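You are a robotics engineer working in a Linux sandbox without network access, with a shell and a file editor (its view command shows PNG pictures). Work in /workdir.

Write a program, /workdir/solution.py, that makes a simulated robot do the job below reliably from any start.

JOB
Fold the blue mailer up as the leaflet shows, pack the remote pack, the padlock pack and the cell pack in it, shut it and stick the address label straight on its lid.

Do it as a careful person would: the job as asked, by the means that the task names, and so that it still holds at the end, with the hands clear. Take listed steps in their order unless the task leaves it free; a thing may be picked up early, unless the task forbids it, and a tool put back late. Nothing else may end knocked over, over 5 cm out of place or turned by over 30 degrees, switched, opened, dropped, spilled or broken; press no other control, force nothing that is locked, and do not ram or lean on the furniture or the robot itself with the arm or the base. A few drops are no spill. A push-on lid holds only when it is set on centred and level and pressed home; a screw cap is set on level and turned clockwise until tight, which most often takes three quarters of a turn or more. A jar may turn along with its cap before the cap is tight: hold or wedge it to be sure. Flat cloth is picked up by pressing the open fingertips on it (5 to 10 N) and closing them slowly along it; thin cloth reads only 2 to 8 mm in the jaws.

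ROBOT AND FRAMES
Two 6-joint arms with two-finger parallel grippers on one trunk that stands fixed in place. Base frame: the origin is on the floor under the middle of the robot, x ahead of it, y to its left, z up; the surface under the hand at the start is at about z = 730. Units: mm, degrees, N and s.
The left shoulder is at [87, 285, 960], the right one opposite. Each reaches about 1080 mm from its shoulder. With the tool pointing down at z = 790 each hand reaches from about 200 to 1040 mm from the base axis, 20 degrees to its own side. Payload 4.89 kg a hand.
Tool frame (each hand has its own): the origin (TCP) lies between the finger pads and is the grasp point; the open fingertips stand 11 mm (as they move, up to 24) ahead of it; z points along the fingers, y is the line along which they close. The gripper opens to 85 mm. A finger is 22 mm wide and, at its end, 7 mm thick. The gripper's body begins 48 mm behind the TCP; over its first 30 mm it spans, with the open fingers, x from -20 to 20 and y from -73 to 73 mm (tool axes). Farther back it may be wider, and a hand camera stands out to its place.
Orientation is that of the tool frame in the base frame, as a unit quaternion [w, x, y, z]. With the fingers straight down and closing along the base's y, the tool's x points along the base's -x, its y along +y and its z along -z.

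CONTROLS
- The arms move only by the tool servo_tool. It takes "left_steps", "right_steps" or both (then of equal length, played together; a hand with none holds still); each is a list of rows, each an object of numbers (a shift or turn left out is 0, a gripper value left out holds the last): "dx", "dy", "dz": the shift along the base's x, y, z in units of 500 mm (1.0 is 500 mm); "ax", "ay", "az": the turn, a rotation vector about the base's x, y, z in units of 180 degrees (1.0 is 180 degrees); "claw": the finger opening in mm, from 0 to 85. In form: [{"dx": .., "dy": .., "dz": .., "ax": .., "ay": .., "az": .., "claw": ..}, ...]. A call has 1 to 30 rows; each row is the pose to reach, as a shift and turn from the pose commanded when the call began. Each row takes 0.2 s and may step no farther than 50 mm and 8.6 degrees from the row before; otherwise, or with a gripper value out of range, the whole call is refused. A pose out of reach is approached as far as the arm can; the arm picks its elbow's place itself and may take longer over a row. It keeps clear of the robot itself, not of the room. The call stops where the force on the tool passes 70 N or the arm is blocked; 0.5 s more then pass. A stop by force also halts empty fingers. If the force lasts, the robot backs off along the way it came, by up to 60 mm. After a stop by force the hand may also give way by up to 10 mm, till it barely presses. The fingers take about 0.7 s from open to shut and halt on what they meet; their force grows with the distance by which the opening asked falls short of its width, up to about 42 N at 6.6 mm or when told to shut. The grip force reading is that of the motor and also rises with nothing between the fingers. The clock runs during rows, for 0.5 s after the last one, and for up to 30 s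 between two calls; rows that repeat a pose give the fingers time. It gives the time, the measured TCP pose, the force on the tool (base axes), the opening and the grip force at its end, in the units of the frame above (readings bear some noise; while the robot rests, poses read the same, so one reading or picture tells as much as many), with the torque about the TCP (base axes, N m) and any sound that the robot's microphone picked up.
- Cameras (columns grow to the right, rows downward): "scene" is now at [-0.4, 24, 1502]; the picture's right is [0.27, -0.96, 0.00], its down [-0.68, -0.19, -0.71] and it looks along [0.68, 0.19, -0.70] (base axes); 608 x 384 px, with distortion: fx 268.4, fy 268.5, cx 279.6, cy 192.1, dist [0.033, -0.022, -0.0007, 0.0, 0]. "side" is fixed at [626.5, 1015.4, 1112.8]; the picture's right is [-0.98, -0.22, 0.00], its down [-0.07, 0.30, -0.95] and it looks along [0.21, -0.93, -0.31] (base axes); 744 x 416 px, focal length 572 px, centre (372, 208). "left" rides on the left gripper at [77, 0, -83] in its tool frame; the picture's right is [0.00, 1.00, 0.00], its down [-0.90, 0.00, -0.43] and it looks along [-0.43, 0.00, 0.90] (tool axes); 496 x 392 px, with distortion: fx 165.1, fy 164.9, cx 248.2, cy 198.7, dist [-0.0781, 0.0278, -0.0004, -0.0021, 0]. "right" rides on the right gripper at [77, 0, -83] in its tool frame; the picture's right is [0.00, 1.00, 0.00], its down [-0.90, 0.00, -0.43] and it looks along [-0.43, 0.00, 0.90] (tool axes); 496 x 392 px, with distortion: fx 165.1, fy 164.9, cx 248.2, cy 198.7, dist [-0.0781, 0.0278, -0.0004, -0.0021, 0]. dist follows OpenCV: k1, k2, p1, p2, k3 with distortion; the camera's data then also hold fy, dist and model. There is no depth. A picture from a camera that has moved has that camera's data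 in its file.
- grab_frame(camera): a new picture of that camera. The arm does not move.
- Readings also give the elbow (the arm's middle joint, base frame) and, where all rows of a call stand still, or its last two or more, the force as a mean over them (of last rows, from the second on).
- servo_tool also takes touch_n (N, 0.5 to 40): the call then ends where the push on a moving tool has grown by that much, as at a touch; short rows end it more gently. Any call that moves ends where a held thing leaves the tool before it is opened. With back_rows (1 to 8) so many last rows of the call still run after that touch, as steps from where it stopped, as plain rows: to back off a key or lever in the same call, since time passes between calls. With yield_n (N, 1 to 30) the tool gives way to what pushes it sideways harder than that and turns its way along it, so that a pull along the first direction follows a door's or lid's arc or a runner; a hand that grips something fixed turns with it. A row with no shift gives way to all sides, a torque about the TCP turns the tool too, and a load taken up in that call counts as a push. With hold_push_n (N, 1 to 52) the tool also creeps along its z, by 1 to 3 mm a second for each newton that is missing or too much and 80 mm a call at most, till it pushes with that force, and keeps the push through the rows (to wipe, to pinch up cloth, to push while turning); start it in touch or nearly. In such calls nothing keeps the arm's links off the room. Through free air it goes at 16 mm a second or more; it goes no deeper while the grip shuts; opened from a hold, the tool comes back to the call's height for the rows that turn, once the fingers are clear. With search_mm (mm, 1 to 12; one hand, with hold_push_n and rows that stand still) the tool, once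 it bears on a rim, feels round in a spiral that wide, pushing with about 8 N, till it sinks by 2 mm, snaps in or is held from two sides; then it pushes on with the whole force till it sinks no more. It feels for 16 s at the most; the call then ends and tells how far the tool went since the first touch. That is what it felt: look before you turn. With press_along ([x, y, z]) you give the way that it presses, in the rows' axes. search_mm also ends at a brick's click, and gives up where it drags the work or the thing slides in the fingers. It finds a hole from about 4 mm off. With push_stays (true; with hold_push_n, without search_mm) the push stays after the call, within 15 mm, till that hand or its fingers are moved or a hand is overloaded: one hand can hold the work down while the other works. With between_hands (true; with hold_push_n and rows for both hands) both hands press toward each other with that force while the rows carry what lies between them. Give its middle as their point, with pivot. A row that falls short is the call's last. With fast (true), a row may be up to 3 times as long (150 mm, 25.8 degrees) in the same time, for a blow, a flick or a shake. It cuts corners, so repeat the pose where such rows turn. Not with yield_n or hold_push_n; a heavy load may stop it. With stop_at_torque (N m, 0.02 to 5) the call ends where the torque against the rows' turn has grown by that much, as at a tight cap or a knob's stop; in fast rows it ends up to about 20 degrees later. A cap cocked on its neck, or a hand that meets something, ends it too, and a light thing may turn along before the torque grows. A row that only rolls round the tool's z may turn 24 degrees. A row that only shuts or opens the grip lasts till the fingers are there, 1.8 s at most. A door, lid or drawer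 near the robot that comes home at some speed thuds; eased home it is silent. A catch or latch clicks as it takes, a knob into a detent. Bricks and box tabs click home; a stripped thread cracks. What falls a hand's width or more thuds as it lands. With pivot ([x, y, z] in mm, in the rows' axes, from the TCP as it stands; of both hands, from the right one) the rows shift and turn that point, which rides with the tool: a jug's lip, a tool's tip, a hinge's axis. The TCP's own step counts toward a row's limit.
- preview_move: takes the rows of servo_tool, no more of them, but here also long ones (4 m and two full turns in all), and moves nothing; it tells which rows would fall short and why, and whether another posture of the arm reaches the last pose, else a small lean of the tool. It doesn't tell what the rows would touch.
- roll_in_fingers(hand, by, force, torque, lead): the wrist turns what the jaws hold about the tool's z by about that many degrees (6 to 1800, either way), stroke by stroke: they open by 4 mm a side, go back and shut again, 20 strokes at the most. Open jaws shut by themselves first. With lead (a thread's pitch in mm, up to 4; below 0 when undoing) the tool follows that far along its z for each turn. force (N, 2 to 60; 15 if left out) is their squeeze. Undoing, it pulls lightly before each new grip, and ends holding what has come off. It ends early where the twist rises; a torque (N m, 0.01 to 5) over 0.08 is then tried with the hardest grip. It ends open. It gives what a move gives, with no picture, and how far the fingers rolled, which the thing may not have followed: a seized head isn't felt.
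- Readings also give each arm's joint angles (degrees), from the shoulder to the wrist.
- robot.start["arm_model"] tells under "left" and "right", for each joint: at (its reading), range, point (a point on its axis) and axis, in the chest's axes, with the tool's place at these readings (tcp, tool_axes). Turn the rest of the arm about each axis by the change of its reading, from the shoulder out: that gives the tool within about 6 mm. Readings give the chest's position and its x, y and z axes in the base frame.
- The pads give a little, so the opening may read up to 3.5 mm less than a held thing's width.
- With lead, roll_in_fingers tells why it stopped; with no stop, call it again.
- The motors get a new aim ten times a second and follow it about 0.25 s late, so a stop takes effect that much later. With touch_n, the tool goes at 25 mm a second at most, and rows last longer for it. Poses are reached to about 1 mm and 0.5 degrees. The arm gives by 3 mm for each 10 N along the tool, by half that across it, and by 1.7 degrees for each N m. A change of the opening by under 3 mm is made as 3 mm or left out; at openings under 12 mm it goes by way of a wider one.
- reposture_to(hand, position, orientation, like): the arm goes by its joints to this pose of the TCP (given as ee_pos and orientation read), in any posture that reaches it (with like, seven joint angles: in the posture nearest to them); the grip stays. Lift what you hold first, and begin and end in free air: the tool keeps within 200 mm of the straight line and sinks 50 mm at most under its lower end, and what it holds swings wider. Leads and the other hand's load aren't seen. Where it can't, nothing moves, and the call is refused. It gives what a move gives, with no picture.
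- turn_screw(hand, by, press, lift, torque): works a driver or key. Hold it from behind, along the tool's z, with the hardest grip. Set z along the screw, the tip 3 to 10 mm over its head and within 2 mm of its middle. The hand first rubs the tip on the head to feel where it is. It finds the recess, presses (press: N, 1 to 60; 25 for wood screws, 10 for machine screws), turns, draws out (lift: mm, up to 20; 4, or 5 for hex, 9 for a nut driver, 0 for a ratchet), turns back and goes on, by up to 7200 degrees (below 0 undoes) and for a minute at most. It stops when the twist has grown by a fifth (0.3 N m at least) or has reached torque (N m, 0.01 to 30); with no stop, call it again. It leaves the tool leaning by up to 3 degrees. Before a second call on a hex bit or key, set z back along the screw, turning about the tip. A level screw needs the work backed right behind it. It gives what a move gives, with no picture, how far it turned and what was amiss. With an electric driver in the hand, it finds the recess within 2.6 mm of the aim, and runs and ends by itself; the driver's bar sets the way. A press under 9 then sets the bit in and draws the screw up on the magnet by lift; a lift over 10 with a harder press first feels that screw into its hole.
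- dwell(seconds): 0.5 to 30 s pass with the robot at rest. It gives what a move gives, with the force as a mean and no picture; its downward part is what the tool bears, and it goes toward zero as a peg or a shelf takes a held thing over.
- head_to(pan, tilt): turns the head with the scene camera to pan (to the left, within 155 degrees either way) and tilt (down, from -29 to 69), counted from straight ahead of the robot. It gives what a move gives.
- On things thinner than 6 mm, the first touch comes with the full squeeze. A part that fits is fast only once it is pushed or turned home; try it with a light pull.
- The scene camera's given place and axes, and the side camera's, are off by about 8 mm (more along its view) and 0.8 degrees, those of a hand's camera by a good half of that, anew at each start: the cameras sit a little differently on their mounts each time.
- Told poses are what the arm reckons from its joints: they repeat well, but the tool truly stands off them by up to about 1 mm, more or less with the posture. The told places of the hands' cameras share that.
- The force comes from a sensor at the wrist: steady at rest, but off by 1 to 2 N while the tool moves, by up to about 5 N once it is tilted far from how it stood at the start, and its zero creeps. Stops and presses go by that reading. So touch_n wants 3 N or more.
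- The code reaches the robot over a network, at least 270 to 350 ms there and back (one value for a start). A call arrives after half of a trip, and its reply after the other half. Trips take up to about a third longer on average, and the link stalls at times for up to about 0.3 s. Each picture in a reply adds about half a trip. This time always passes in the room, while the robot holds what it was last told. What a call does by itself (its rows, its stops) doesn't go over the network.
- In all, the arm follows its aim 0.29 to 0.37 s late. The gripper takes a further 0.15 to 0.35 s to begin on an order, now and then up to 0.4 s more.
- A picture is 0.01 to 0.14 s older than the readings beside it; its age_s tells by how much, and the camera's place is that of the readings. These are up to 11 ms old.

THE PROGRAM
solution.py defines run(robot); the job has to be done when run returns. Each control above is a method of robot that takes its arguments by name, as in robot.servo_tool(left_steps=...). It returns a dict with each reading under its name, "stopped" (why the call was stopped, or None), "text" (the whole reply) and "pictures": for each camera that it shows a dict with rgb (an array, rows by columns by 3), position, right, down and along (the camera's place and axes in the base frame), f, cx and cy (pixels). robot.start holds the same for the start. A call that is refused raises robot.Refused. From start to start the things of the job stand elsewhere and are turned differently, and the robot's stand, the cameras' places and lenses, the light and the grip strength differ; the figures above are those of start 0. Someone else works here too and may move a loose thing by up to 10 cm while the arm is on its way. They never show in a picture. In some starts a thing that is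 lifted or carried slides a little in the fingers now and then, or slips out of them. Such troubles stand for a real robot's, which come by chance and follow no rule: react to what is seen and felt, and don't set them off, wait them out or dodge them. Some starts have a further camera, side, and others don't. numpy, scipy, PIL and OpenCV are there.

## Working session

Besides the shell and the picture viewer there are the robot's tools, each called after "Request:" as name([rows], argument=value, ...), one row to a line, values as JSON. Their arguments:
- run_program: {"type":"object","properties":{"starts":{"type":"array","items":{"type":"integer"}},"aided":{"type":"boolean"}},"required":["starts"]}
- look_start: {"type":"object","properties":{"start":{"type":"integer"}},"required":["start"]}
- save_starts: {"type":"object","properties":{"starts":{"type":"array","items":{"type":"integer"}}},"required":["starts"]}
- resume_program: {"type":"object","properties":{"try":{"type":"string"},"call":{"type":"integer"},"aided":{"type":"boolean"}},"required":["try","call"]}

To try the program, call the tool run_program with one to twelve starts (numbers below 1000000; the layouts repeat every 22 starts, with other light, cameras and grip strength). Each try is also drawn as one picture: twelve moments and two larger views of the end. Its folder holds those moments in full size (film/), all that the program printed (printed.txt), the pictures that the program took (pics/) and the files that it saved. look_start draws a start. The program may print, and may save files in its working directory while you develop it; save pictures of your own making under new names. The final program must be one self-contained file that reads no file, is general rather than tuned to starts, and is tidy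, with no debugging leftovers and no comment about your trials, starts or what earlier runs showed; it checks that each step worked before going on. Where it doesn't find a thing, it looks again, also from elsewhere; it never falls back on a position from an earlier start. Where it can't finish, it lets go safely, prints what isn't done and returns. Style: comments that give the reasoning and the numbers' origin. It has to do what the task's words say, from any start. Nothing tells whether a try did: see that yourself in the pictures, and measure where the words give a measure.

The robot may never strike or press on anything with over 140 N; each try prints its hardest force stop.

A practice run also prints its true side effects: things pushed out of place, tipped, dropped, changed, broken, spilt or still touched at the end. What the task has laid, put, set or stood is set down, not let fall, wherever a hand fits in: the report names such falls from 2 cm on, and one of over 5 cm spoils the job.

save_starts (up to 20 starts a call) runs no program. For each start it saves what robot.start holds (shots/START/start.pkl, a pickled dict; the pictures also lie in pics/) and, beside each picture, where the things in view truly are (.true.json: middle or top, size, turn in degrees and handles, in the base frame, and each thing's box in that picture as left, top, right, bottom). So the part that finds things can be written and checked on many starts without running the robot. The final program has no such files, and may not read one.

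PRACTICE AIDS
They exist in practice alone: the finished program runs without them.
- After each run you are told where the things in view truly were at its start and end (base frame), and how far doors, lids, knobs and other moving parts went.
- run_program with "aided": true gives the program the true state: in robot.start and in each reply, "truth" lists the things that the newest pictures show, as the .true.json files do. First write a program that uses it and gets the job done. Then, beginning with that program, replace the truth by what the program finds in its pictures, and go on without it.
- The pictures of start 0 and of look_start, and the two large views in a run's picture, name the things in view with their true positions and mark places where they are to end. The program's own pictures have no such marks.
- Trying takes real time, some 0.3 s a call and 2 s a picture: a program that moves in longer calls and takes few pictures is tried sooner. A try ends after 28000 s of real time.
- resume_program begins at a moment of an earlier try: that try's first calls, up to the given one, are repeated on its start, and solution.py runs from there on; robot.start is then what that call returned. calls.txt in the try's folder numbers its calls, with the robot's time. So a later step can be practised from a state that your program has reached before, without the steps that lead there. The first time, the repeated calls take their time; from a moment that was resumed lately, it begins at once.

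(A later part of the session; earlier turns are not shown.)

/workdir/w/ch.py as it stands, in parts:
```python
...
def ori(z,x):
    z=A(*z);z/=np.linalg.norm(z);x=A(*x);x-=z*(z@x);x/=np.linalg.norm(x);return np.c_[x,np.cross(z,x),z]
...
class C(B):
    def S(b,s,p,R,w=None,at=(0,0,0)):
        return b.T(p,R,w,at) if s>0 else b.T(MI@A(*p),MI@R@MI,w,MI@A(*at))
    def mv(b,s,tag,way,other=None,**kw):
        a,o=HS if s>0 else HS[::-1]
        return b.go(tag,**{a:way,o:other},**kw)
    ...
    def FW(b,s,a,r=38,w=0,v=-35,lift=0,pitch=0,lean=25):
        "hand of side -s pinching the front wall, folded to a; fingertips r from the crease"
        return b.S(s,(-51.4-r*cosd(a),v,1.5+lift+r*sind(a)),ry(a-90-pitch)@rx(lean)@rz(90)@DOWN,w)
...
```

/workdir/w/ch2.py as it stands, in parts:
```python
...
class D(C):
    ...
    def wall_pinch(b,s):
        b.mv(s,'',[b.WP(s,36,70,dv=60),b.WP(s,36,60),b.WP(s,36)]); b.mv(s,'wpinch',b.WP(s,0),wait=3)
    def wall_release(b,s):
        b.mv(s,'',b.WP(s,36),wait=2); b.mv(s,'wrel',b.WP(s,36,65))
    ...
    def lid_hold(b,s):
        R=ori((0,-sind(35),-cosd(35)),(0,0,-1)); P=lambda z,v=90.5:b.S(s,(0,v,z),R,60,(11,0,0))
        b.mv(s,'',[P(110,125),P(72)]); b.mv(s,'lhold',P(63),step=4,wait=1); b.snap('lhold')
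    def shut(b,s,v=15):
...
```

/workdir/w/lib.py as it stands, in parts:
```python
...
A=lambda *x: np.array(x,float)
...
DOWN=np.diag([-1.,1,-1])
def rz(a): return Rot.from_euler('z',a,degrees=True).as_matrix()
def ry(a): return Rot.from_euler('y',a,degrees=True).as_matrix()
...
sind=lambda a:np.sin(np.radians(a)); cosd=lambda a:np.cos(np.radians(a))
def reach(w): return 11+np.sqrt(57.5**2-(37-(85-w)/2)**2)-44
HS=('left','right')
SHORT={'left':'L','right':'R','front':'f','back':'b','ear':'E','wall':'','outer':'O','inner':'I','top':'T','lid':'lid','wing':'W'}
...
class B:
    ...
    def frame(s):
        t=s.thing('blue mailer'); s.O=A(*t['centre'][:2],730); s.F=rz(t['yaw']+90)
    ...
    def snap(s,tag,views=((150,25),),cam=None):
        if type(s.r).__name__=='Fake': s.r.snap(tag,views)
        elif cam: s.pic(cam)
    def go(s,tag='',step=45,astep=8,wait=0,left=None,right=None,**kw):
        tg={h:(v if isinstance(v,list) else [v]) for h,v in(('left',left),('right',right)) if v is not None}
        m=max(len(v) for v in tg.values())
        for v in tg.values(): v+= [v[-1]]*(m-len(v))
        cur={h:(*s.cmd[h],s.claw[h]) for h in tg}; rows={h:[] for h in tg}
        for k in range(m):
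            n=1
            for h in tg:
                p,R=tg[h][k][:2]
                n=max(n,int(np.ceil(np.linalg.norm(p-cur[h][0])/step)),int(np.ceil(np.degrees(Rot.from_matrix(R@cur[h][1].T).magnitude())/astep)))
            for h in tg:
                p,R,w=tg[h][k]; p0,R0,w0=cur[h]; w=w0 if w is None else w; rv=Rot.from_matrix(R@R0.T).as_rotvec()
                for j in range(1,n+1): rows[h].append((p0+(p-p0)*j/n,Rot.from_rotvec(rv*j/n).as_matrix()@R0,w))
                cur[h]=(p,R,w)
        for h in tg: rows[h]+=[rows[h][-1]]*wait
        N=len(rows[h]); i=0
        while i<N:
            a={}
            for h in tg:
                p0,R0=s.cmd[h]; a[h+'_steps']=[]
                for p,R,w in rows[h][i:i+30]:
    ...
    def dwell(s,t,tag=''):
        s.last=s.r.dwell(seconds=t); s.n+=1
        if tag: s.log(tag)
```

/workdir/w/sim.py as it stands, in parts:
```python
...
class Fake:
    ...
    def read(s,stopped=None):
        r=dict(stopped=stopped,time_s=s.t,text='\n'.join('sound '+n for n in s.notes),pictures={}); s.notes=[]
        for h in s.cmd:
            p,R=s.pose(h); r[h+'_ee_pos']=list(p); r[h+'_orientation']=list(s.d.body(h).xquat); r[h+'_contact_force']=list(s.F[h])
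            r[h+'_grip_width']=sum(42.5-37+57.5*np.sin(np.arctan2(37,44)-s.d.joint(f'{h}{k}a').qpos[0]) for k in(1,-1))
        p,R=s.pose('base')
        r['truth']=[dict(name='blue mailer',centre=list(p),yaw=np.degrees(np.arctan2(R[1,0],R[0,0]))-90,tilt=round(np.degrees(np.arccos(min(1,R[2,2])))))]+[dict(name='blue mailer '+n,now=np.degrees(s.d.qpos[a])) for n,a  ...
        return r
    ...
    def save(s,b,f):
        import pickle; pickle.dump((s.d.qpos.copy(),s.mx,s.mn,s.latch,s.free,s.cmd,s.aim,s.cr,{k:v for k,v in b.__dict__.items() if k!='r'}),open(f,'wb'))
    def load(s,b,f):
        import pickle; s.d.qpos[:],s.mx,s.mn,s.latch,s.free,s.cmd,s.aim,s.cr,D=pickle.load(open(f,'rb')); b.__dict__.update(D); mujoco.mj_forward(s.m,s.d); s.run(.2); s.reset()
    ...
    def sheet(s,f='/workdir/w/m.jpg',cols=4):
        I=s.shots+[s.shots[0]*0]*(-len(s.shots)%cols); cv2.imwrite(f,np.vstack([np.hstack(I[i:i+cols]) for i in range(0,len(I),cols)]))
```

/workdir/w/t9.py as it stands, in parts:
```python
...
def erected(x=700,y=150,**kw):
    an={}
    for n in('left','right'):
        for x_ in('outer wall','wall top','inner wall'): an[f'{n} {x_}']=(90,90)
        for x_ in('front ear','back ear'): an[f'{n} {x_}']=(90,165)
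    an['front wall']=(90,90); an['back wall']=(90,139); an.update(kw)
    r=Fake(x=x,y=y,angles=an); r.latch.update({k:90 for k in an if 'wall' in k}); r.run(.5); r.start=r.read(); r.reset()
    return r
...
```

View /workdir/w/m.jpg

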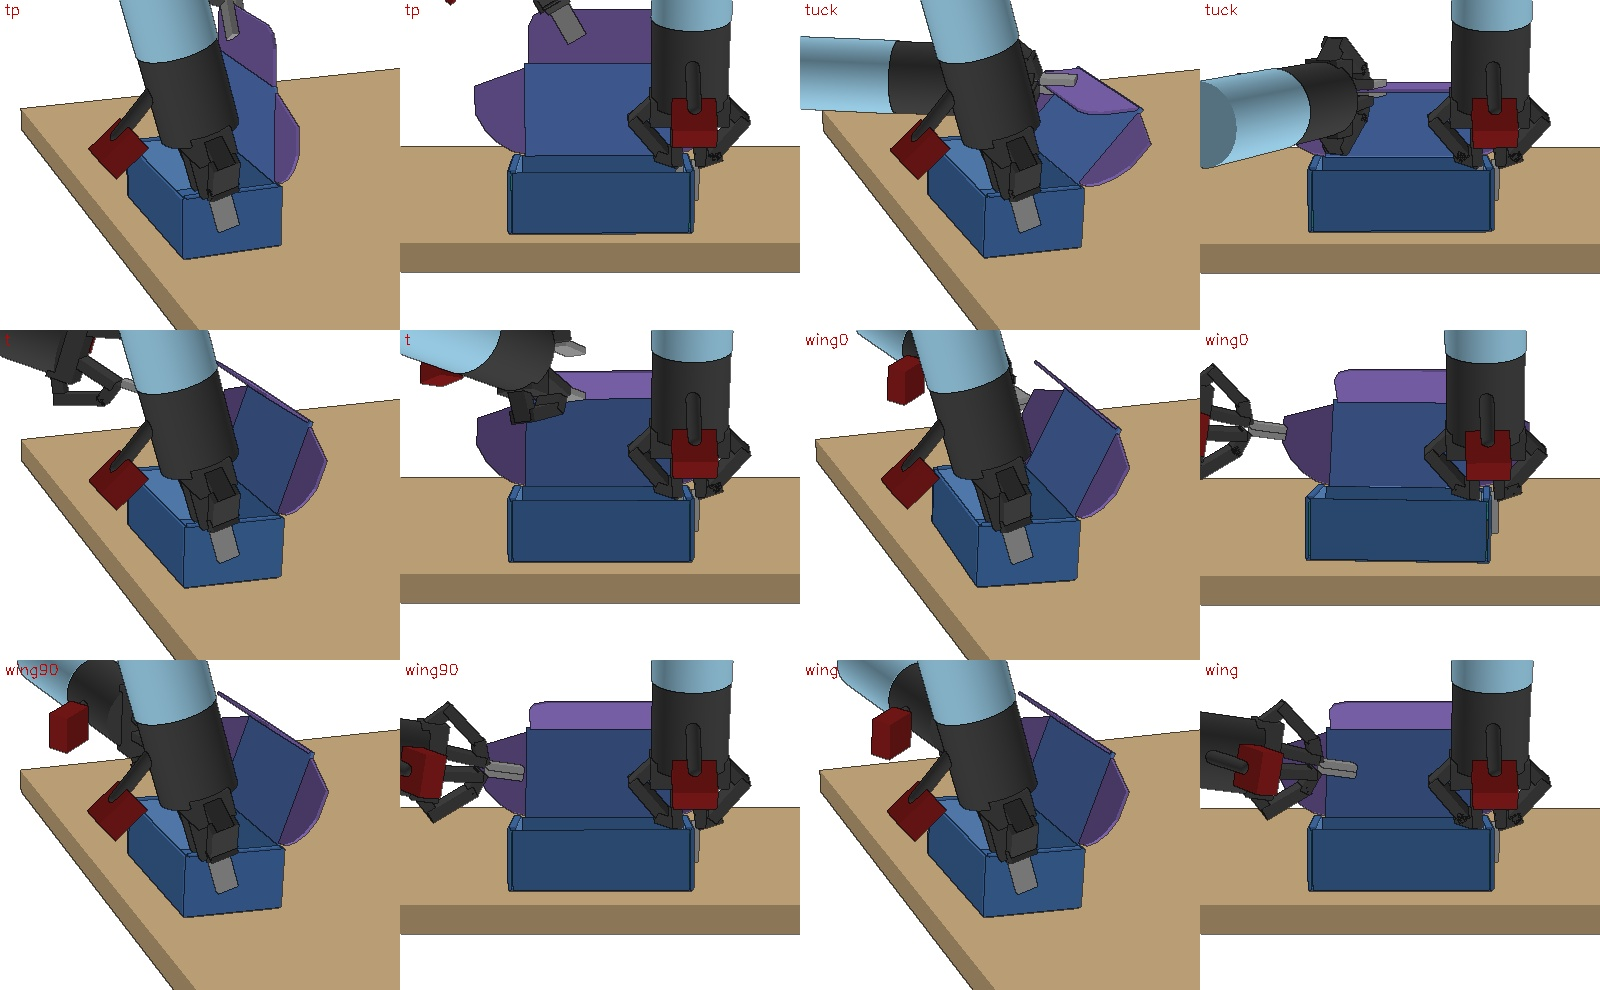

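```bash
cd /workdir/w; cat > ch3.py <<'E'
from ch2 import *
class G(D):
    def tuck(b,s,top=138,lean=12,v=15,back=50):
        def G(t,l=0,r=28,w=0):
            K=A(51.4-99*sind(l),v,63.9+99*cosd(l)); c=l+t
            return b.S(s,K+r*A(-sind(c),0,cosd(c)),ry(-c)@rx(-lean)@rz(-90)@DOWN,w)
        b.mv(s,'',[G(25,0,130,50),G(0,0,95,50),G(0,0,28,50)]); b.mv(s,'tpinch',G(0),wait=3); b.snap('tp')
        L=lambda t:np.interp(t,[0,45,top],[0,0,-back])
        b.mv(s,'tuck',[G(t,L(t)) for t in list(range(0,top,7))+[top]],wait=1); b.dwell(2); b.snap('tuck')
        b.mv(s,'tease',[G(t,l) for t,l in zip(np.linspace(top,80,8),np.linspace(-back,-10,8))]); b.mv(s,'topen',G(80,-10,28,40),wait=2); b.mv(s,'toff',G(80,-10,95,40))
    def wing(b,s,e=28,hh=128,W=60):
        R=ori((0,-cosd(e),-sind(e)),(0,0,1))
        def P(r,n,w=W,back=0,z=0):   # front finger's pad corner r outward of the crease, n ahead of the lid's middle plane
            return b.S(s,(51.4-n,81.8+r,hh+z),R,w,(11,w/2+back,0))
        b.mv(s,'',[P(85,-30,back=7,z=40),P(85,-30,back=7),P(36,-22,back=7)]); b.snap('wing0')
        b.mv(s,'wing90',[P(37*cosd(a)+1.5*sind(a),36*sind(a)+14*np.sin(np.radians(min(180,a*2))),back=7*(a<85)) for a in range(0,91,15)],step=8); b.snap('wing90')
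        b.mv(s,'wing130',[P(-8,34),P(-18,30),P(-26,26)],step=8); b.snap('wing130')
        b.mv(s,'wing170',[P(-28,w/2+3,w) for w in(44,30,18,10,0)],step=8,wait=12); b.snap('wing170')
        b.mv(s,'',[P(-28,w/2+3,w) for w in(30,56)],wait=2)
        b.mv(s,'wingoff',[P(-5,34),P(70,34),P(70,34,z=60)],step=30)
    def FP(b,s,w=0,r=40,v=40): return b.FW(-s,90,r,w,v=-v)
    def front_pinch(b,s):
        b.mv(s,'',[b.FP(s,40,150),b.FP(s,40)]); b.mv(s,'fpinch',b.FP(s),wait=3)
    def front_off(b,s):
        b.mv(s,'',b.FP(s,36),wait=2); b.mv(s,'foff',b.FP(s,36,130))
E
cat > t10.py <<'E'
from ch3 import *; from t9 import *
r=erected(); b=G(r); b.frame(); s=1
V=((250,20),)
b.snap=lambda t,cam=None:r.snap(t,V)
b.wall_pinch(-1); b.wing(1); b.front_pinch(1); b.wall_release(-1); b.wing(-1); b.lid_hold(-1); b.front_off(1)
b.tuck(1); b.snap('t')
r.sheet(); del b.snap; r.save(b,'s4.pk')
E
cat > fl <<'E'
#!/bin/bash
sed -E 's/ [LR][IOT]=(89|90|91)//g; s/ [LR][bf]E=(88|89|90|91)//g; s/ [bf]=(89|90|91) / /g; s/ [bf]=(89|90|91) / /g; s/[LR](outer|inner|front)wall~[LR]pad:[0-9]+//g; s/the force on the tool changed.*asked[^M]*/touch /' | cut -c1-220
E
chmod +x fl; time python t10.py | ./fl
```

```text
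#2 wpinch L(-158,250,259)F(0,0,0)w85 R(-5,-90,32)F(0,0,0)w9 M(0,0,2)y0  
#4 wing90 L(45,89,119)F(0,2,0)w60 R(-5,-90,32)F(0,-2,0)w9 M(4,0,5)y0 t3 LlidW=86 lid=5   Llidwing~Lpad:3
#5 wing130 L(55,62,119)F(-1,2,1)w60 R(-5,-90,31)F(1,-2,-1)w9 M(4,0,4)y-0 t2 LlidW=129 lid=-2 Llidwing~Lpad:3  
#6 wing170 L(49,59,118)F(4,2,1)w3 R(-5,-90,32)F(-4,-2,-2)w9 M(1,0,4)y1 t1 LlidW=180 lid=-2 Llidwing~Lpad:4   Lpad~lid:11
#8 wingoff L(47,157,178)F(0,0,0)w60 R(-5,-90,32)F(0,0,-1)w9 M(2,0,4)y0 t1 LlidW=107 lid=2   Llidwing~Lpad:2
#10 fpinch L(-51,40,41)F(3,-1,0)w3 R(-5,-90,32)F(-3,1,0)w9 M(1,0,4)y0 t3 LlidW=114 f=88   Llidwing~Lcpl:1 frontwall~Lpad:11
#12 wrel L(-51,40,41)F(0,0,-1)w3 R(-5,-90,97)F(0,0,0)w36 M(0,0,5)y0 t1 LlidW=115 frontwall~Lpad:5
#14 wing90 L(-51,40,41)F(1,2,0)w3 R(45,-89,118)F(-1,-2,0)w60 M(0,0,6)y1 t2 LlidW=110 RlidW=86 f=88 lid=-4 frontwall~Lpad:16 Llidwing~Lcpl:5 Rcpl~tuck:1 Rlidwing~Rpad:3
#15 wing130 L(-51,40,41)F(2,2,0)w3 R(55,-61,118)F(-1,-1,0)w60 M(1,0,6)y1 t2 LlidW=107 RlidW=119 b=88 lid=-6 frontwall~Lpad:7 Rlidwing~Rpad:2
#16 wing170 L(-52,40,41)F(-8,1,-2)w4 R(50,-59,119)F(8,-1,2)w5 M(-2,-4,7)y-4 t3 LlidW=111 RlidW=179 f=88 lid=-2 frontwall~Lpad:15 Rlidwing~Rpad:5 lid~Rpad:24 Llidwing~Lcpl:12
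#18 wingoff L(-51,40,41)F(0,0,0)w3 R(47,-157,178)F(0,0,0)w60 M(0,0,7)y-0 t3 LlidW=115 RlidW=103 lid=-4 frontwall~Lpad:9 lid~Rpad:3 Llidwing~Lcpl:3 Rlidwing~Rpad:2
#20 lhold L(-51,40,41)F(1,1,-1)w3 R(0,-83,71)F(-1,-2,8)w60 M(1,4,4)y0 t1 LlidW=115 RlidW=115 q7=180 frontwall~Lpad:7 Llidwing~Lcpl:1 Rlidwing~Rpad:1 Rwalltop~Rpad:5
#22 foff L(-51,40,131)F(0,0,0)w36 R(0,-82,70)F(0,-1,3)w60 M(1,5,2)y0 LlidW=107 RlidW=109 Llidwing~Lcpl:1 Rwalltop~Rpad:3 Rlidwing~Rpad:1
#24 tpinch L(51,15,191)F(0,1,0)w3 R(0,-82,70)F(0,-1,2)w60 M(2,6,2)y0 LlidW=106 RlidW=108 Rlidwing~Rpad:1 Rwalltop~Rpad:2 Lpad~tuck:3
#25 tuck L(99,15,134)F(1,2,41)w22 R(0,-82,70)F(-1,-1,4)w60 M(3,7,3)y-0 t2 LlidW=107 RlidW=103 b=87 lid=-34 tuck=113 Rlidwing~Rpad:1 Lpad~tuck:42 Rwalltop~Rpad:5
#27 tease L(42,15,171)F(0,0,0)w3 R(0,-82,70)F(0,-1,1)w60 M(3,6,2)y-0 LlidW=107 RlidW=104 lid=-8 tuck=77 Lpad~tuck:41 Rwalltop~Rpad:5
#28 topen L(42,15,171)F(0,0,0)w40 R(0,-82,70)F(0,0,1)w60 M(3,7,2)y-0 LlidW=107 RlidW=104 lid=-12 tuck=66 Lpad~tuck:0 Rwalltop~Rpad:1
#29 toff L(-21,15,194)F(0,0,0)w40 R(0,-82,70)F(0,0,1)w60 M(3,7,2)y-0 LlidW=107 RlidW=103 lid=-12 tuck=64 Rwalltop~Rpad:1
real	0m29.379s
user	0m28.112s
sys	0m0.298s
```

View /workdir/w/m.jpg

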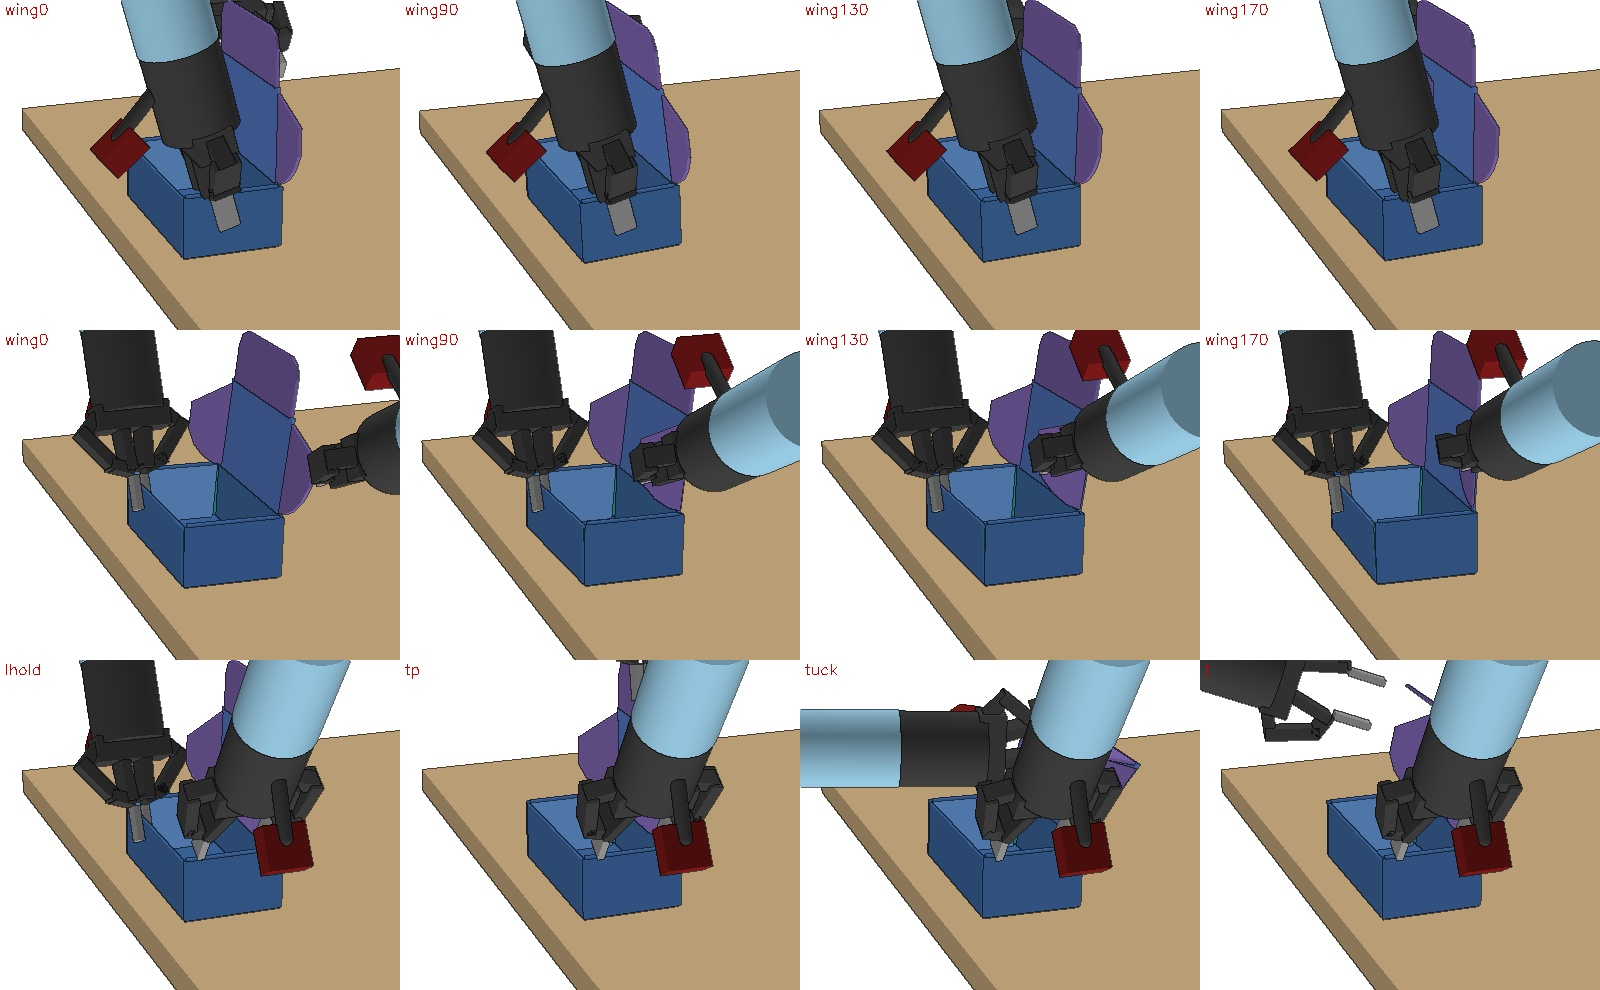

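```bash
cd /workdir/w; cat > ch3.py <<'E'
from ch2 import *
class G(D):
    def tuck(b,s,top=138,lean=30,v=25,back=48,fwd=18):
        def G(t,l=0,r=28,w=0):
            K=A(51.4-99*sind(l),v,63.9+99*cosd(l)); c=l+t
            return b.S(s,K+r*A(-sind(c),0,cosd(c)),ry(-c)@rx(-lean)@rz(-90)@DOWN,w)
        b.mv(s,'',[G(25,0,130,50),G(0,0,95,50),G(0,0,28,50)]); b.mv(s,'tpinch',G(0),wait=3); b.snap('tp')
        L=lambda t:np.interp(t,[0,55,top],[0,0,-back])
        b.mv(s,'tuck',[G(t,L(t)) for t in list(range(0,top,7))+[top]],wait=1); b.dwell(2); b.snap('tuck')
        b.mv(s,'tease',[G(t,l) for t,l in zip(np.linspace(top,72,8),np.linspace(-back,fwd,8))]); b.mv(s,'',G(78,-8)); b.mv(s,'topen',G(78,-8,28,40),wait=2); b.mv(s,'toff',G(78,-8,95,40))
    def wing(b,s,l=-12,e=28,hh=62,W=60,gap=20):
        M=ry(-l); R=M@ori((0,-cosd(e),-sind(e)),(0,0,1))
        def P(r,n,w=W,back=0,z=0):   # front finger's pad corner r outward of the crease, n ahead of the lid's middle plane
            return b.S(s,A(51.4,81.8,63.9)+M@A(-n,r,hh+z),R,w,(11,w/2+back,0))
        b.mv(s,'',[P(110,40,z=50),P(90,-30,back=7,z=30),P(85,-30,back=7),P(36,-22,back=7)]); b.snap('wing0')
        b.mv(s,'wing90',[P(37*cosd(a)+1.5*sind(a),36*sind(a)+14*np.sin(np.radians(min(180,a*2))),back=7*(a<85)) for a in range(0,91,15)],step=8); b.snap('wing90')
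        b.mv(s,'wing130',[P(-8,34),P(-18,30),P(-28,28)],step=8); b.snap('wing130')
        b.mv(s,'wing150',[P(-30,w-2,w) for w in(34,26,gap)],step=8,wait=14); b.snap('wing150')
        b.mv(s,'',[P(-28,w/2+5,w) for w in(34,56)],wait=2)
        b.mv(s,'wingoff',[P(-5,34),P(70,34),P(90,34,z=60)],step=30)
    def FP(b,s,w=0,r=40,v=40): return b.FW(-s,90,r,w,v=-v)
    def front_pinch(b,s):
        b.mv(s,'',[b.S(s,(-90,110,150),rx(-25)@rz(-90)@DOWN,30),b.FW(-s,105,85,30,v=-45,pitch=10),b.FP(s,30,72),b.FP(s,30)]); b.mv(s,'fpinch',b.FP(s),wait=3)
    def front_off(b,s):
        b.mv(s,'',b.FP(s,24),wait=2); b.mv(s,'foff',[b.FP(s,24,72),b.S(s,(-90,70,150),rx(-25)@rz(-90)@DOWN,24)])
    def lid_hold(b,s,deep=5):
        R=ori((0,-sind(21),-cosd(21)),(0,1,0)); P=lambda z,v=88.5:b.S(s,(0,v,z),R,56,(-11,0,0))
        b.mv(s,'',[b.S(s,(0,170,150),rx(-21)@DOWN,56),P(110,125),P(76)]); b.mv(s,'lhold',P(66+2.5-deep),step=4,wait=1); b.snap('lhold')
E
cat > t10.py <<'E'
from ch3 import *; from t9 import *
r=erected(); b=G(r); b.frame(); s=1
V=((250,20),)
b.snap=lambda t,cam=None:r.snap(t,V)
b.wall_pinch(-1); b.tuck(1); b.wing(1); b.front_pinch(1); b.wall_release(-1); b.wing(-1); b.lid_hold(-1); b.front_off(1)
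b.snap('t')
r.sheet(); del b.snap; r.save(b,'s4.pk')
E
time python t10.py | ./fl
```

```text
#2 wpinch L(-158,250,259)F(0,0,0)w85 R(-5,-90,32)F(0,0,0)w9 M(0,0,2)y0  
#4 tpinch L(51,25,191)F(0,1,1)w3 R(-5,-90,31)F(0,0,-2)w9 M(2,0,2)y-0   Lpad~tuck:5
#5 tuck L(98,25,131)F(3,1,6)w3 R(-5,-90,32)F(-3,-2,0)w9 M(0,0,3)y0 t2 lid=-44 tuck=137 Lpad~tuck:9  
#7 tease L(-4,24,160)F(11,0,13)w3 R(-5,-90,31)F(-9,-1,-4)w10 M(-5,1,2)y4 t1 lid=4 tuck=87 q5=266 Lpad~tuck:20   Rbody~tuck:12
#9 topen L(39,25,172)F(0,0,0)w40 R(-5,-90,32)F(0,0,-1)w9 M(1,0,3)y0 t2 lid=-20 tuck=80 Lpad~tuck:18  
#10 toff L(-24,25,194)F(0,0,0)w40 R(-5,-90,32)F(0,0,0)w9 M(1,0,4)y-0 t2 lid=-20 tuck=80  
#12 wing90 L(56,89,117)F(0,2,1)w60 R(-5,-90,31)F(0,-2,-1)w9 M(7,0,7)y0 t2 LlidW=87 lid=-12 tuck=80 sing0.17 q7=165   Llidwing~Lpad:4
#13 wing130 L(64,59,115)F(0,2,1)w60 R(-5,-90,31)F(0,-2,-1)w9 M(7,0,6)y-0 t1 LlidW=123 lid=-23 tuck=80 Llidwing~Lpad:3  
#14 wing150 L(55,57,117)F(1,1,0)w21 R(-5,-90,32)F(-1,-1,0)w9 M(10,0,9)y0 t4 LlidW=149 lid=-17 tuck=80 Lpad~lid:4 Llidwing~Lpad:4  
#16 wingoff L(71,177,175)F(0,0,0)w60 R(-5,-90,32)F(0,0,-1)w9 M(10,0,8)y0 t3 LlidW=88 lid=-20 tuck=80 Lpad~lid:2 Llidwing~Lpad:2  
#18 fpinch L(-50,40,42)F(6,-1,2)w3 R(-6,-90,31)F(-6,1,-2)w9 M(2,0,5)y1 t3 LlidW=88 f=87 lid=-20 tuck=80 q7=179   Llidwing~Lcpl:2 frontwall~Lpad:13
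#20 wrel L(-51,40,41)F(0,0,0)w3 R(-5,-90,97)F(0,0,0)w36 M(0,-1,6)y0 t1 LlidW=88 lid=-20 tuck=80 frontwall~Lpad:5
#22 wing90 L(-51,40,41)F(0,2,-1)w3 R(56,-89,117)F(0,-2,1)w60 M(0,0,6)y0 t1 LlidW=88 RlidW=87 lid=-14 tuck=80 frontwall~Lpad:9 Rlidwing~Rpad:3 Llidwing~Lcpl:2
#23 wing130 L(-51,40,41)F(0,2,-1)w3 R(64,-60,115)F(0,-2,1)w60 M(0,-1,6)y0 t2 LlidW=88 RlidW=124 lid=-20 tuck=80 frontwall~Lpad:7 Rlidwing~Rpad:2
#24 wing150 L(-51,40,41)F(0,1,-1)w3 R(54,-57,117)F(0,-1,0)w21 M(0,-2,8)y-0 t3 LlidW=88 RlidW=147 lid=-14 tuck=80 frontwall~Lpad:5 lid~Rpad:2 Rlidwing~Rpad:3
#26 wingoff L(-51,40,41)F(0,0,-1)w3 R(71,-177,175)F(0,0,0)w60 M(0,-2,7)y-0 t3 LlidW=88 RlidW=87 lid=-20 tuck=80 frontwall~Lpad:6 lid~Rpad:1 Rlidwing~Rpad:2
#28 lhold L(-51,40,41)F(1,0,-1)w3 R(0,-100,63)F(0,-1,13)w57 M(0,1,4)y0 t2 LlidW=88 RlidW=87 lid=-20 tuck=80 frontwall~Lpad:7 Rwalltop~Rpad:7
#30 foff L(-90,70,150)F(0,0,0)w24 R(0,-99,63)F(0,0,11)w57 M(0,1,2)y0 LlidW=88 RlidW=87 lid=-20 tuck=80 Rwalltop~Rpad:6
real	0m31.534s
user	0m30.231s
sys	0m0.209s
```

View /workdir/w/m.jpg

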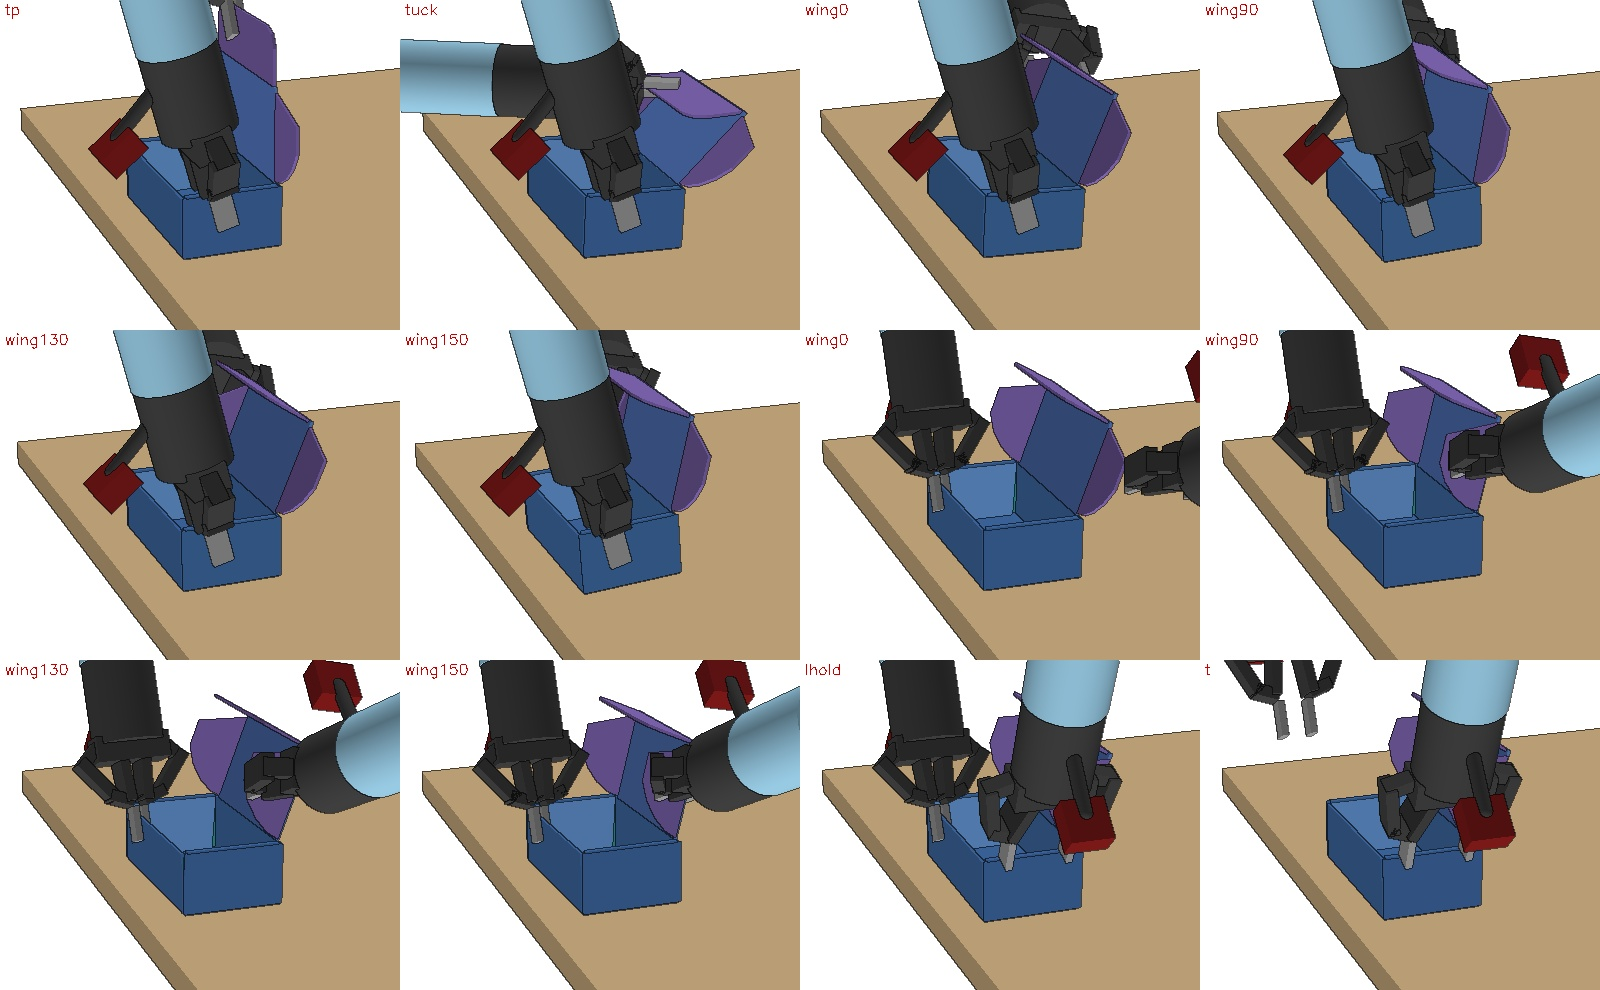

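```bash
cd /workdir/w; python - <<'E'
import re
s=open('lib.py').read()
s=s.replace('''HS=('left','right')''','''def split(R):
    z=R[:,2]; ax=np.cross((0,0,-1),z); n=np.linalg.norm(ax); t=ax/max(n,1e-9)*np.arctan2(n,-z[2])
    Y=Rot.from_rotvec(-t).as_matrix()@R@DOWN; return np.r_[t[:2],np.arctan2(Y[1,0],Y[0,0])]
def join(e): return Rot.from_rotvec((e[0],e[1],0)).as_matrix()@rz(np.degrees(e[2]))@DOWN
HS=('left','right')''')
s=s.replace("int(np.ceil(np.degrees(Rot.from_matrix(R@cur[h][1].T).magnitude())/astep)))","int(np.ceil(np.degrees(turn(cur[h][1],R))/astep)))")
s=s.replace("w=w0 if w is None else w; rv=Rot.from_matrix(R@R0.T).as_rotvec()","w=w0 if w is None else w; e0,e1=split(R0),split(R)")
s=s.replace("Rot.from_rotvec(rv*j/n).as_matrix()@R0,w))","join(e0+(e1-e0)*j/n),w))")
s=s.replace('''HS=('left','right')''','''def turn(R0,R1):
    e0,e1=split(R0),split(R1); Q=[join(e0+(e1-e0)*f) for f in np.linspace(0,1,9)]
    return 8*max(Rot.from_matrix(a@b.T).magnitude() for a,b in zip(Q,Q[1:]))
HS=('left','right')''')
open('lib.py','w').write(s)
s=open('ch3.py').read()
s=s.replace("zip(np.linspace(top,72,8),np.linspace(-back,fwd,8))]); b.mv(s,'',G(78,-8)); b.mv(s,'topen',G(78,-8,28,40),wait=2); b.mv(s,'toff',G(78,-8,95,40))","zip(np.linspace(top,80,8),np.linspace(-back,-15,8))]); b.mv(s,'topen',G(80,-15,28,40),wait=2); b.mv(s,'toff',G(80,-15,95,40))")
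s=s.replace("def wing(b,s,l=-12","def wing(b,s,l=-16")
s+='''    def shut(b,s,v=10,l0=-20):
        def G(l,t,ra,rb):
            d=A(-sind(l),cosd(l)); K=A(51.4,63.9)+99*d; e=A(-sind(l+t),cosd(l+t))
            a=K-ra*d+1.5*A(d[1],-d[0]); c=K+rb*e+1.5*A(e[1],-e[0]); y=a-c; w=np.linalg.norm(y); m=(a+c)/2
            return b.S(s,(m[0],v,m[1]),ry(-np.degrees(np.arctan2(y[1],y[0])))@rz(-90)@DOWN,w)
        def F(l,ra,tilt,w=85,back=0,z=0):
            d=A(-sind(l),cosd(l)); a=A(51.4,63.9)+(99-ra)*d+(1.5+back)*A(d[1],-d[0])
            return b.S(s,(a[0],v,a[1]+z),ry(-tilt)@rz(-90)@DOWN,w,(0,w/2,0))
        b.mv(s,'',[b.S(s,(-40,60,260),rz(-90)@DOWN,85),F(l0,18,-12,back=16,z=80),F(l0,18,-12,back=16)]); b.snap('s0')
        b.mv(s,'s25',[F(l,np.interp(l,[0,25],[18,25]),np.interp(l,[l0,25],[-12,5])) for l in range(l0,26,5)],step=12); b.snap('s25')
        b.mv(s,'s40',[G(30,80,25,48),G(36,86,27,46),G(41,94,29,44)],wait=2); b.snap('s40')
        b.mv(s,'s48',[G(44,102,30,42),G(47,109,31,40),G(50,114,32,38)],wait=2); b.snap('s50')
        b.mv(s,'s64',[G(l,114,32,38) for l in(54,58,62,64)],wait=1); b.snap('s64',cam='side')
        b.mv(s,'sopen',[F(64,32,25,w) for w in(50,60,70,80)],wait=1); b.snap('sopen')
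        b.mv(s,'s88',[F(l,28,np.interp(l,[64,85],[25,0]),80) for l in(68,72,76,80,84,88)],step=8,wait=1); b.snap('s88')
        b.mv(s,'s92',F(92,28,0,80),wait=1); b.mv(s,'soff',F(90,28,0,80,z=50)); b.snap('end',cam='side')
'''
open('ch3.py','w').write(s)
E
cat > t11.py <<'E'
from ch3 import *; from t9 import *
r=erected(); b=G(r); r.load(b,'s4.pk')
V=((100,8),)
b.snap=lambda t,cam=None:r.snap(t,V)
b.shut(1)
r.sheet()
E
python t10.py | ./fl | grep -E "sing|q[57]|gap|slack|foff"; python t11.py | ./fl
```

```text
#30 foff L(-90,70,150)F(0,0,0)w24 R(0,-99,63)F(0,0,11)w56 M(0,2,2)y0 LlidW=89 RlidW=86 lid=-20 tuck=80 Rwalltop~Rpad:6
#32 s25 L(-21,10,128)F(0,0,0)w85 R(0,-99,60)F(0,0,0)w56 M(-65,3,2)y8 LlidW=89 RlidW=86 lid=-18 tuck=80 Rwalltop~Rpad:6 Lpad~lid:2 Llink~tuck:0
#33 s40 L(-19,10,120)F(6,0,19)w59 R(0,-99,60)F(0,0,0)w56 M(-79,8,2)y0 LlidW=89 RlidW=86 lid=-20 tuck=97 Lpad~lid:29 Llink~tuck:23
#34 s48 L(-19,10,109)F(6,0,24)w60 R(0,-99,60)F(0,0,0)w56 M(-81,8,2)y0 LlidW=89 RlidW=86 lid=-17 tuck=115 Lpad~lid:41 Llink~tuck:36
#35 s64 L(-30,10,100)F(3,-1,61)w60 R(0,-99,60)F(0,0,0)w56 M(-82,8,1)y-0 LlidW=89 RlidW=86 lid=-2 tuck=98 Lpad~lid:34 Llink~tuck:15 Llink~lid:44 Lcpl~lid:19 Lpalm~tuck:2
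#36 sopen L(-47,10,91)F(5,0,43)w93 R(0,-99,60)F(0,0,0)w56 M(-82,8,2)y-0 LlidW=89 RlidW=86 lid=-6 tuck=104 Llink~lid:46 Lcpl~lid:2 Lpalm~tuck:2 Llink~tuck:8
#37 s88 L(-59,10,68)F(0,0,0)w81 R(0,-99,60)F(0,0,0)w56 M(-234,7,-46)y-0 t39 LlidW=88 RlidW=86 lid=-18 tuck=77 Llink~lid:39 Lpad~lid:7 Lpalm~tuck:1 Llink~tuck:12 Lcpl~lid:20
#38 s92 L(-60,10,63)F(0,0,0)w80 R(0,-99,60)F(0,0,0)w56 M(-421,24,-2707)y-93 t95 LlidW=89 RlidW=86 lid=-20 tuck=79 
#39 soff L(-60,10,115)F(0,0,0)w80 R(0,-99,60)F(0,0,0)w56 M(-787,-21,-10129)y-149 t127 LlidW=89 RlidW=86 lid=-20 tuck=79 
```

View /workdir/w/m.jpg

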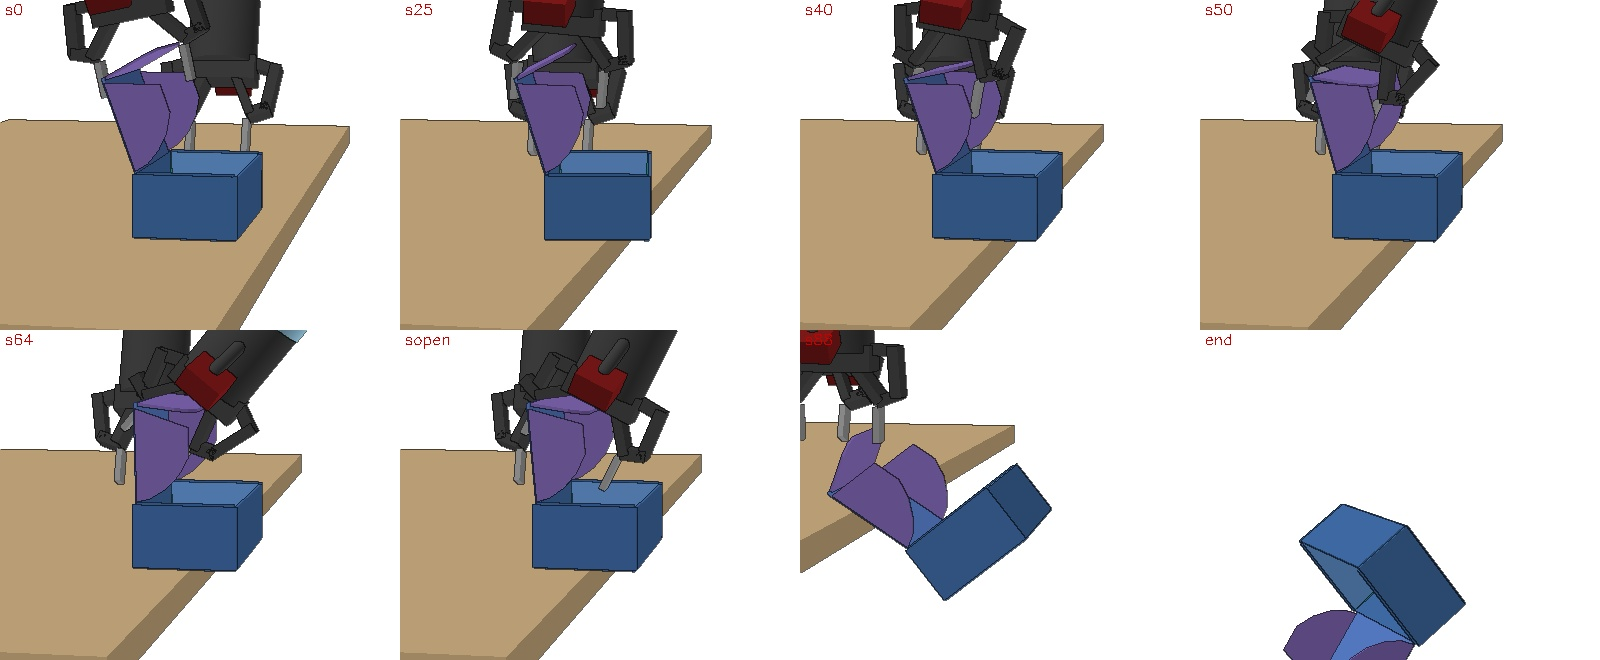

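```bash
cd /workdir/w; python - <<'E'
s=open('ch3.py').read()
i=s.index('    def lid_hold')
s=s[:i]+'''    def lid_hold(b,s,deep=5):
        R=ry(-42)@rz(-90)@DOWN; P=lambda z,v=98.5:b.S(s,(0,v,z),R,0,(0,-7,0))
        b.mv(s,'',[P(130,150),P(100,110),P(76)]); b.mv(s,'lhold',P(66-deep),step=4,wait=1); b.snap('lhold')
    def shut(b,s,v=10,l0=-20):
        def G(l,t,ra,rb,back=0,more=0):
            d=A(-sind(l),cosd(l)); K=A(51.4,63.9)+99*d; e=A(-sind(l+t),cosd(l+t))
            a=K-ra*d+1.5*A(d[1],-d[0]); c=K+rb*e+1.5*A(e[1],-e[0]); y=a-c; w=np.linalg.norm(y); m=(a+c)/2+back*A(-y[1],y[0])/w+more/2*y/w
            return b.S(s,(m[0],v,m[1]),ry(-np.degrees(np.arctan2(y[1],y[0])))@rz(-90)@DOWN,w+more)
        def F(l,ra,tilt,w=85,back=0,z=0):
            d=A(-sind(l),cosd(l)); a=A(51.4,63.9)+(99-ra)*d+(1.5+back)*A(d[1],-d[0])
            return b.S(s,(a[0],v,a[1]+z),ry(-tilt)@rz(-90)@DOWN,w,(0,w/2,0))
        b.mv(s,'',[b.S(s,(-40,60,260),rz(-90)@DOWN,85),G(l0,80,22,36,50,14),G(l0,80,22,36,10,14)]); b.snap('s0')
        b.mv(s,'s10',[G(l0,88,22,34,0,6),G(l0+4,94,23,34),G(l0+10,100,24,34)],step=8,wait=1); b.snap('s10')
        b.mv(s,'s50',[G(l,np.interp(l,[0,45],[102,114]),np.interp(l,[0,45],[25,32]),np.interp(l,[0,45],[34,38])) for l in range(-5,51,5)],step=12,wait=1); b.snap('s50')
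        b.mv(s,'s64',[G(l,114,32,38) for l in(54,58,62,64)],wait=1); b.snap('s64',cam='side')
        b.mv(s,'sopen',[F(64,32,25,w) for w in(50,60,70,80)],wait=1); b.snap('sopen')
        b.mv(s,'s88',[F(l,28,np.interp(l,[64,85],[25,0]),80) for l in(68,72,76,80,84,88)],step=8,wait=1); b.snap('s88')
        b.mv(s,'s92',F(92,28,0,80),wait=1); b.mv(s,'soff',F(90,28,0,80,z=50)); b.snap('end',cam='side')
'''
open('ch3.py','w').write(s)
E
python t10.py | ./fl | grep -E "sing|q[57]|gap|slack|foff|lhold"; python t11.py | ./fl
```

```text
#29 lhold L(-51,40,41)F(1,0,-1)w3 R(4,-98,69)F(-1,0,15)w-1 M(1,2,5)y0 t2 LlidW=89 RlidW=86 lid=-20 tuck=80 frontwall~Lpad:7 Rwalltop~Rpad:15
#31 foff L(-90,70,150)F(0,0,0)w24 R(4,-98,69)F(0,1,15)w-2 M(1,2,2)y0 t1 LlidW=89 RlidW=86 lid=-20 tuck=80 Rwalltop~Rpad:15
#33 s10 L(50,10,151)F(0,0,1)w41 R(4,-98,69)F(0,0,15)w-1 M(1,2,2)y0 LlidW=89 RlidW=86 lid=-11 tuck=99 slack-145l Rwalltop~Rpad:15 Lpad~tuck:1 Lpad~lid:0
#34 s50 L(-17,11,110)F(16,7,36)w51 R(3,-99,69)F(-10,-7,7)w-4 M(-50,-15,1)y35 LlidW=89 RlidW=90 lid=5 tuck=164 slack19l Lpad~lid:20 Lpad~tuck:4 Rwalltop~Rpad:19 Rlidwing~Rfol:14 Rlidwing~Rcpl:11 Llink~lid:40
#35 s64 L(-25,10,84)F(1,1,6)w42 R(5,-99,66)F(0,0,0)w-0 M(-38,6,2)y34 LlidW=89 RlidW=90 lid=42 tuck=156 gap26('leftw3', 'rightw3') Llink~lid:35 Lpad~lid:39 Rlidwing~Rfol:18 Rlidwing~Rcpl:18 Lpad~tuck:2 Rwalltop~Rpad:28 Lc
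#36 sopen L(-44,10,80)F(4,1,7)w81 R(5,-99,66)F(-2,-1,0)w0 M(-40,6,2)y32 LlidW=89 RlidW=93 lid=39 tuck=119 gap28('leftbody', 'rightbody') Lpad~lid:12 Rlidwing~Rlink:3 Lpad~tuck:3
#37 s88 L(-58,10,82)F(5,4,41)w83 R(5,-99,64)F(-7,-6,-9)w-1 M(-44,7,2)y34 LlidW=89 RlidW=93 lid=56 tuck=119 gap28('leftbody', 'rightbody') Lpad~lid:38 Rlidwing~Rlink:5 Lpad~tuck:2 lid~Rlink:12
#38 s92 L(-58,11,79)F(7,6,48)w85 R(5,-99,64)F(-8,-7,-10)w-1 M(-44,7,1)y34 LlidW=89 RlidW=93 lid=56 tuck=119 Lpad~lid:47 lid~Rlink:14 Rlidwing~Rlink:1 Lpad~tuck:1
#39 soff L(-60,10,115)F(0,0,0)w80 R(5,-99,66)F(-1,-1,1)w-0 M(-46,8,2)y37 LlidW=89 RlidW=90 lid=34 tuck=103 Lpad~lid:7 Rlidwing~Rlink:7 Lpad~tuck:2
```

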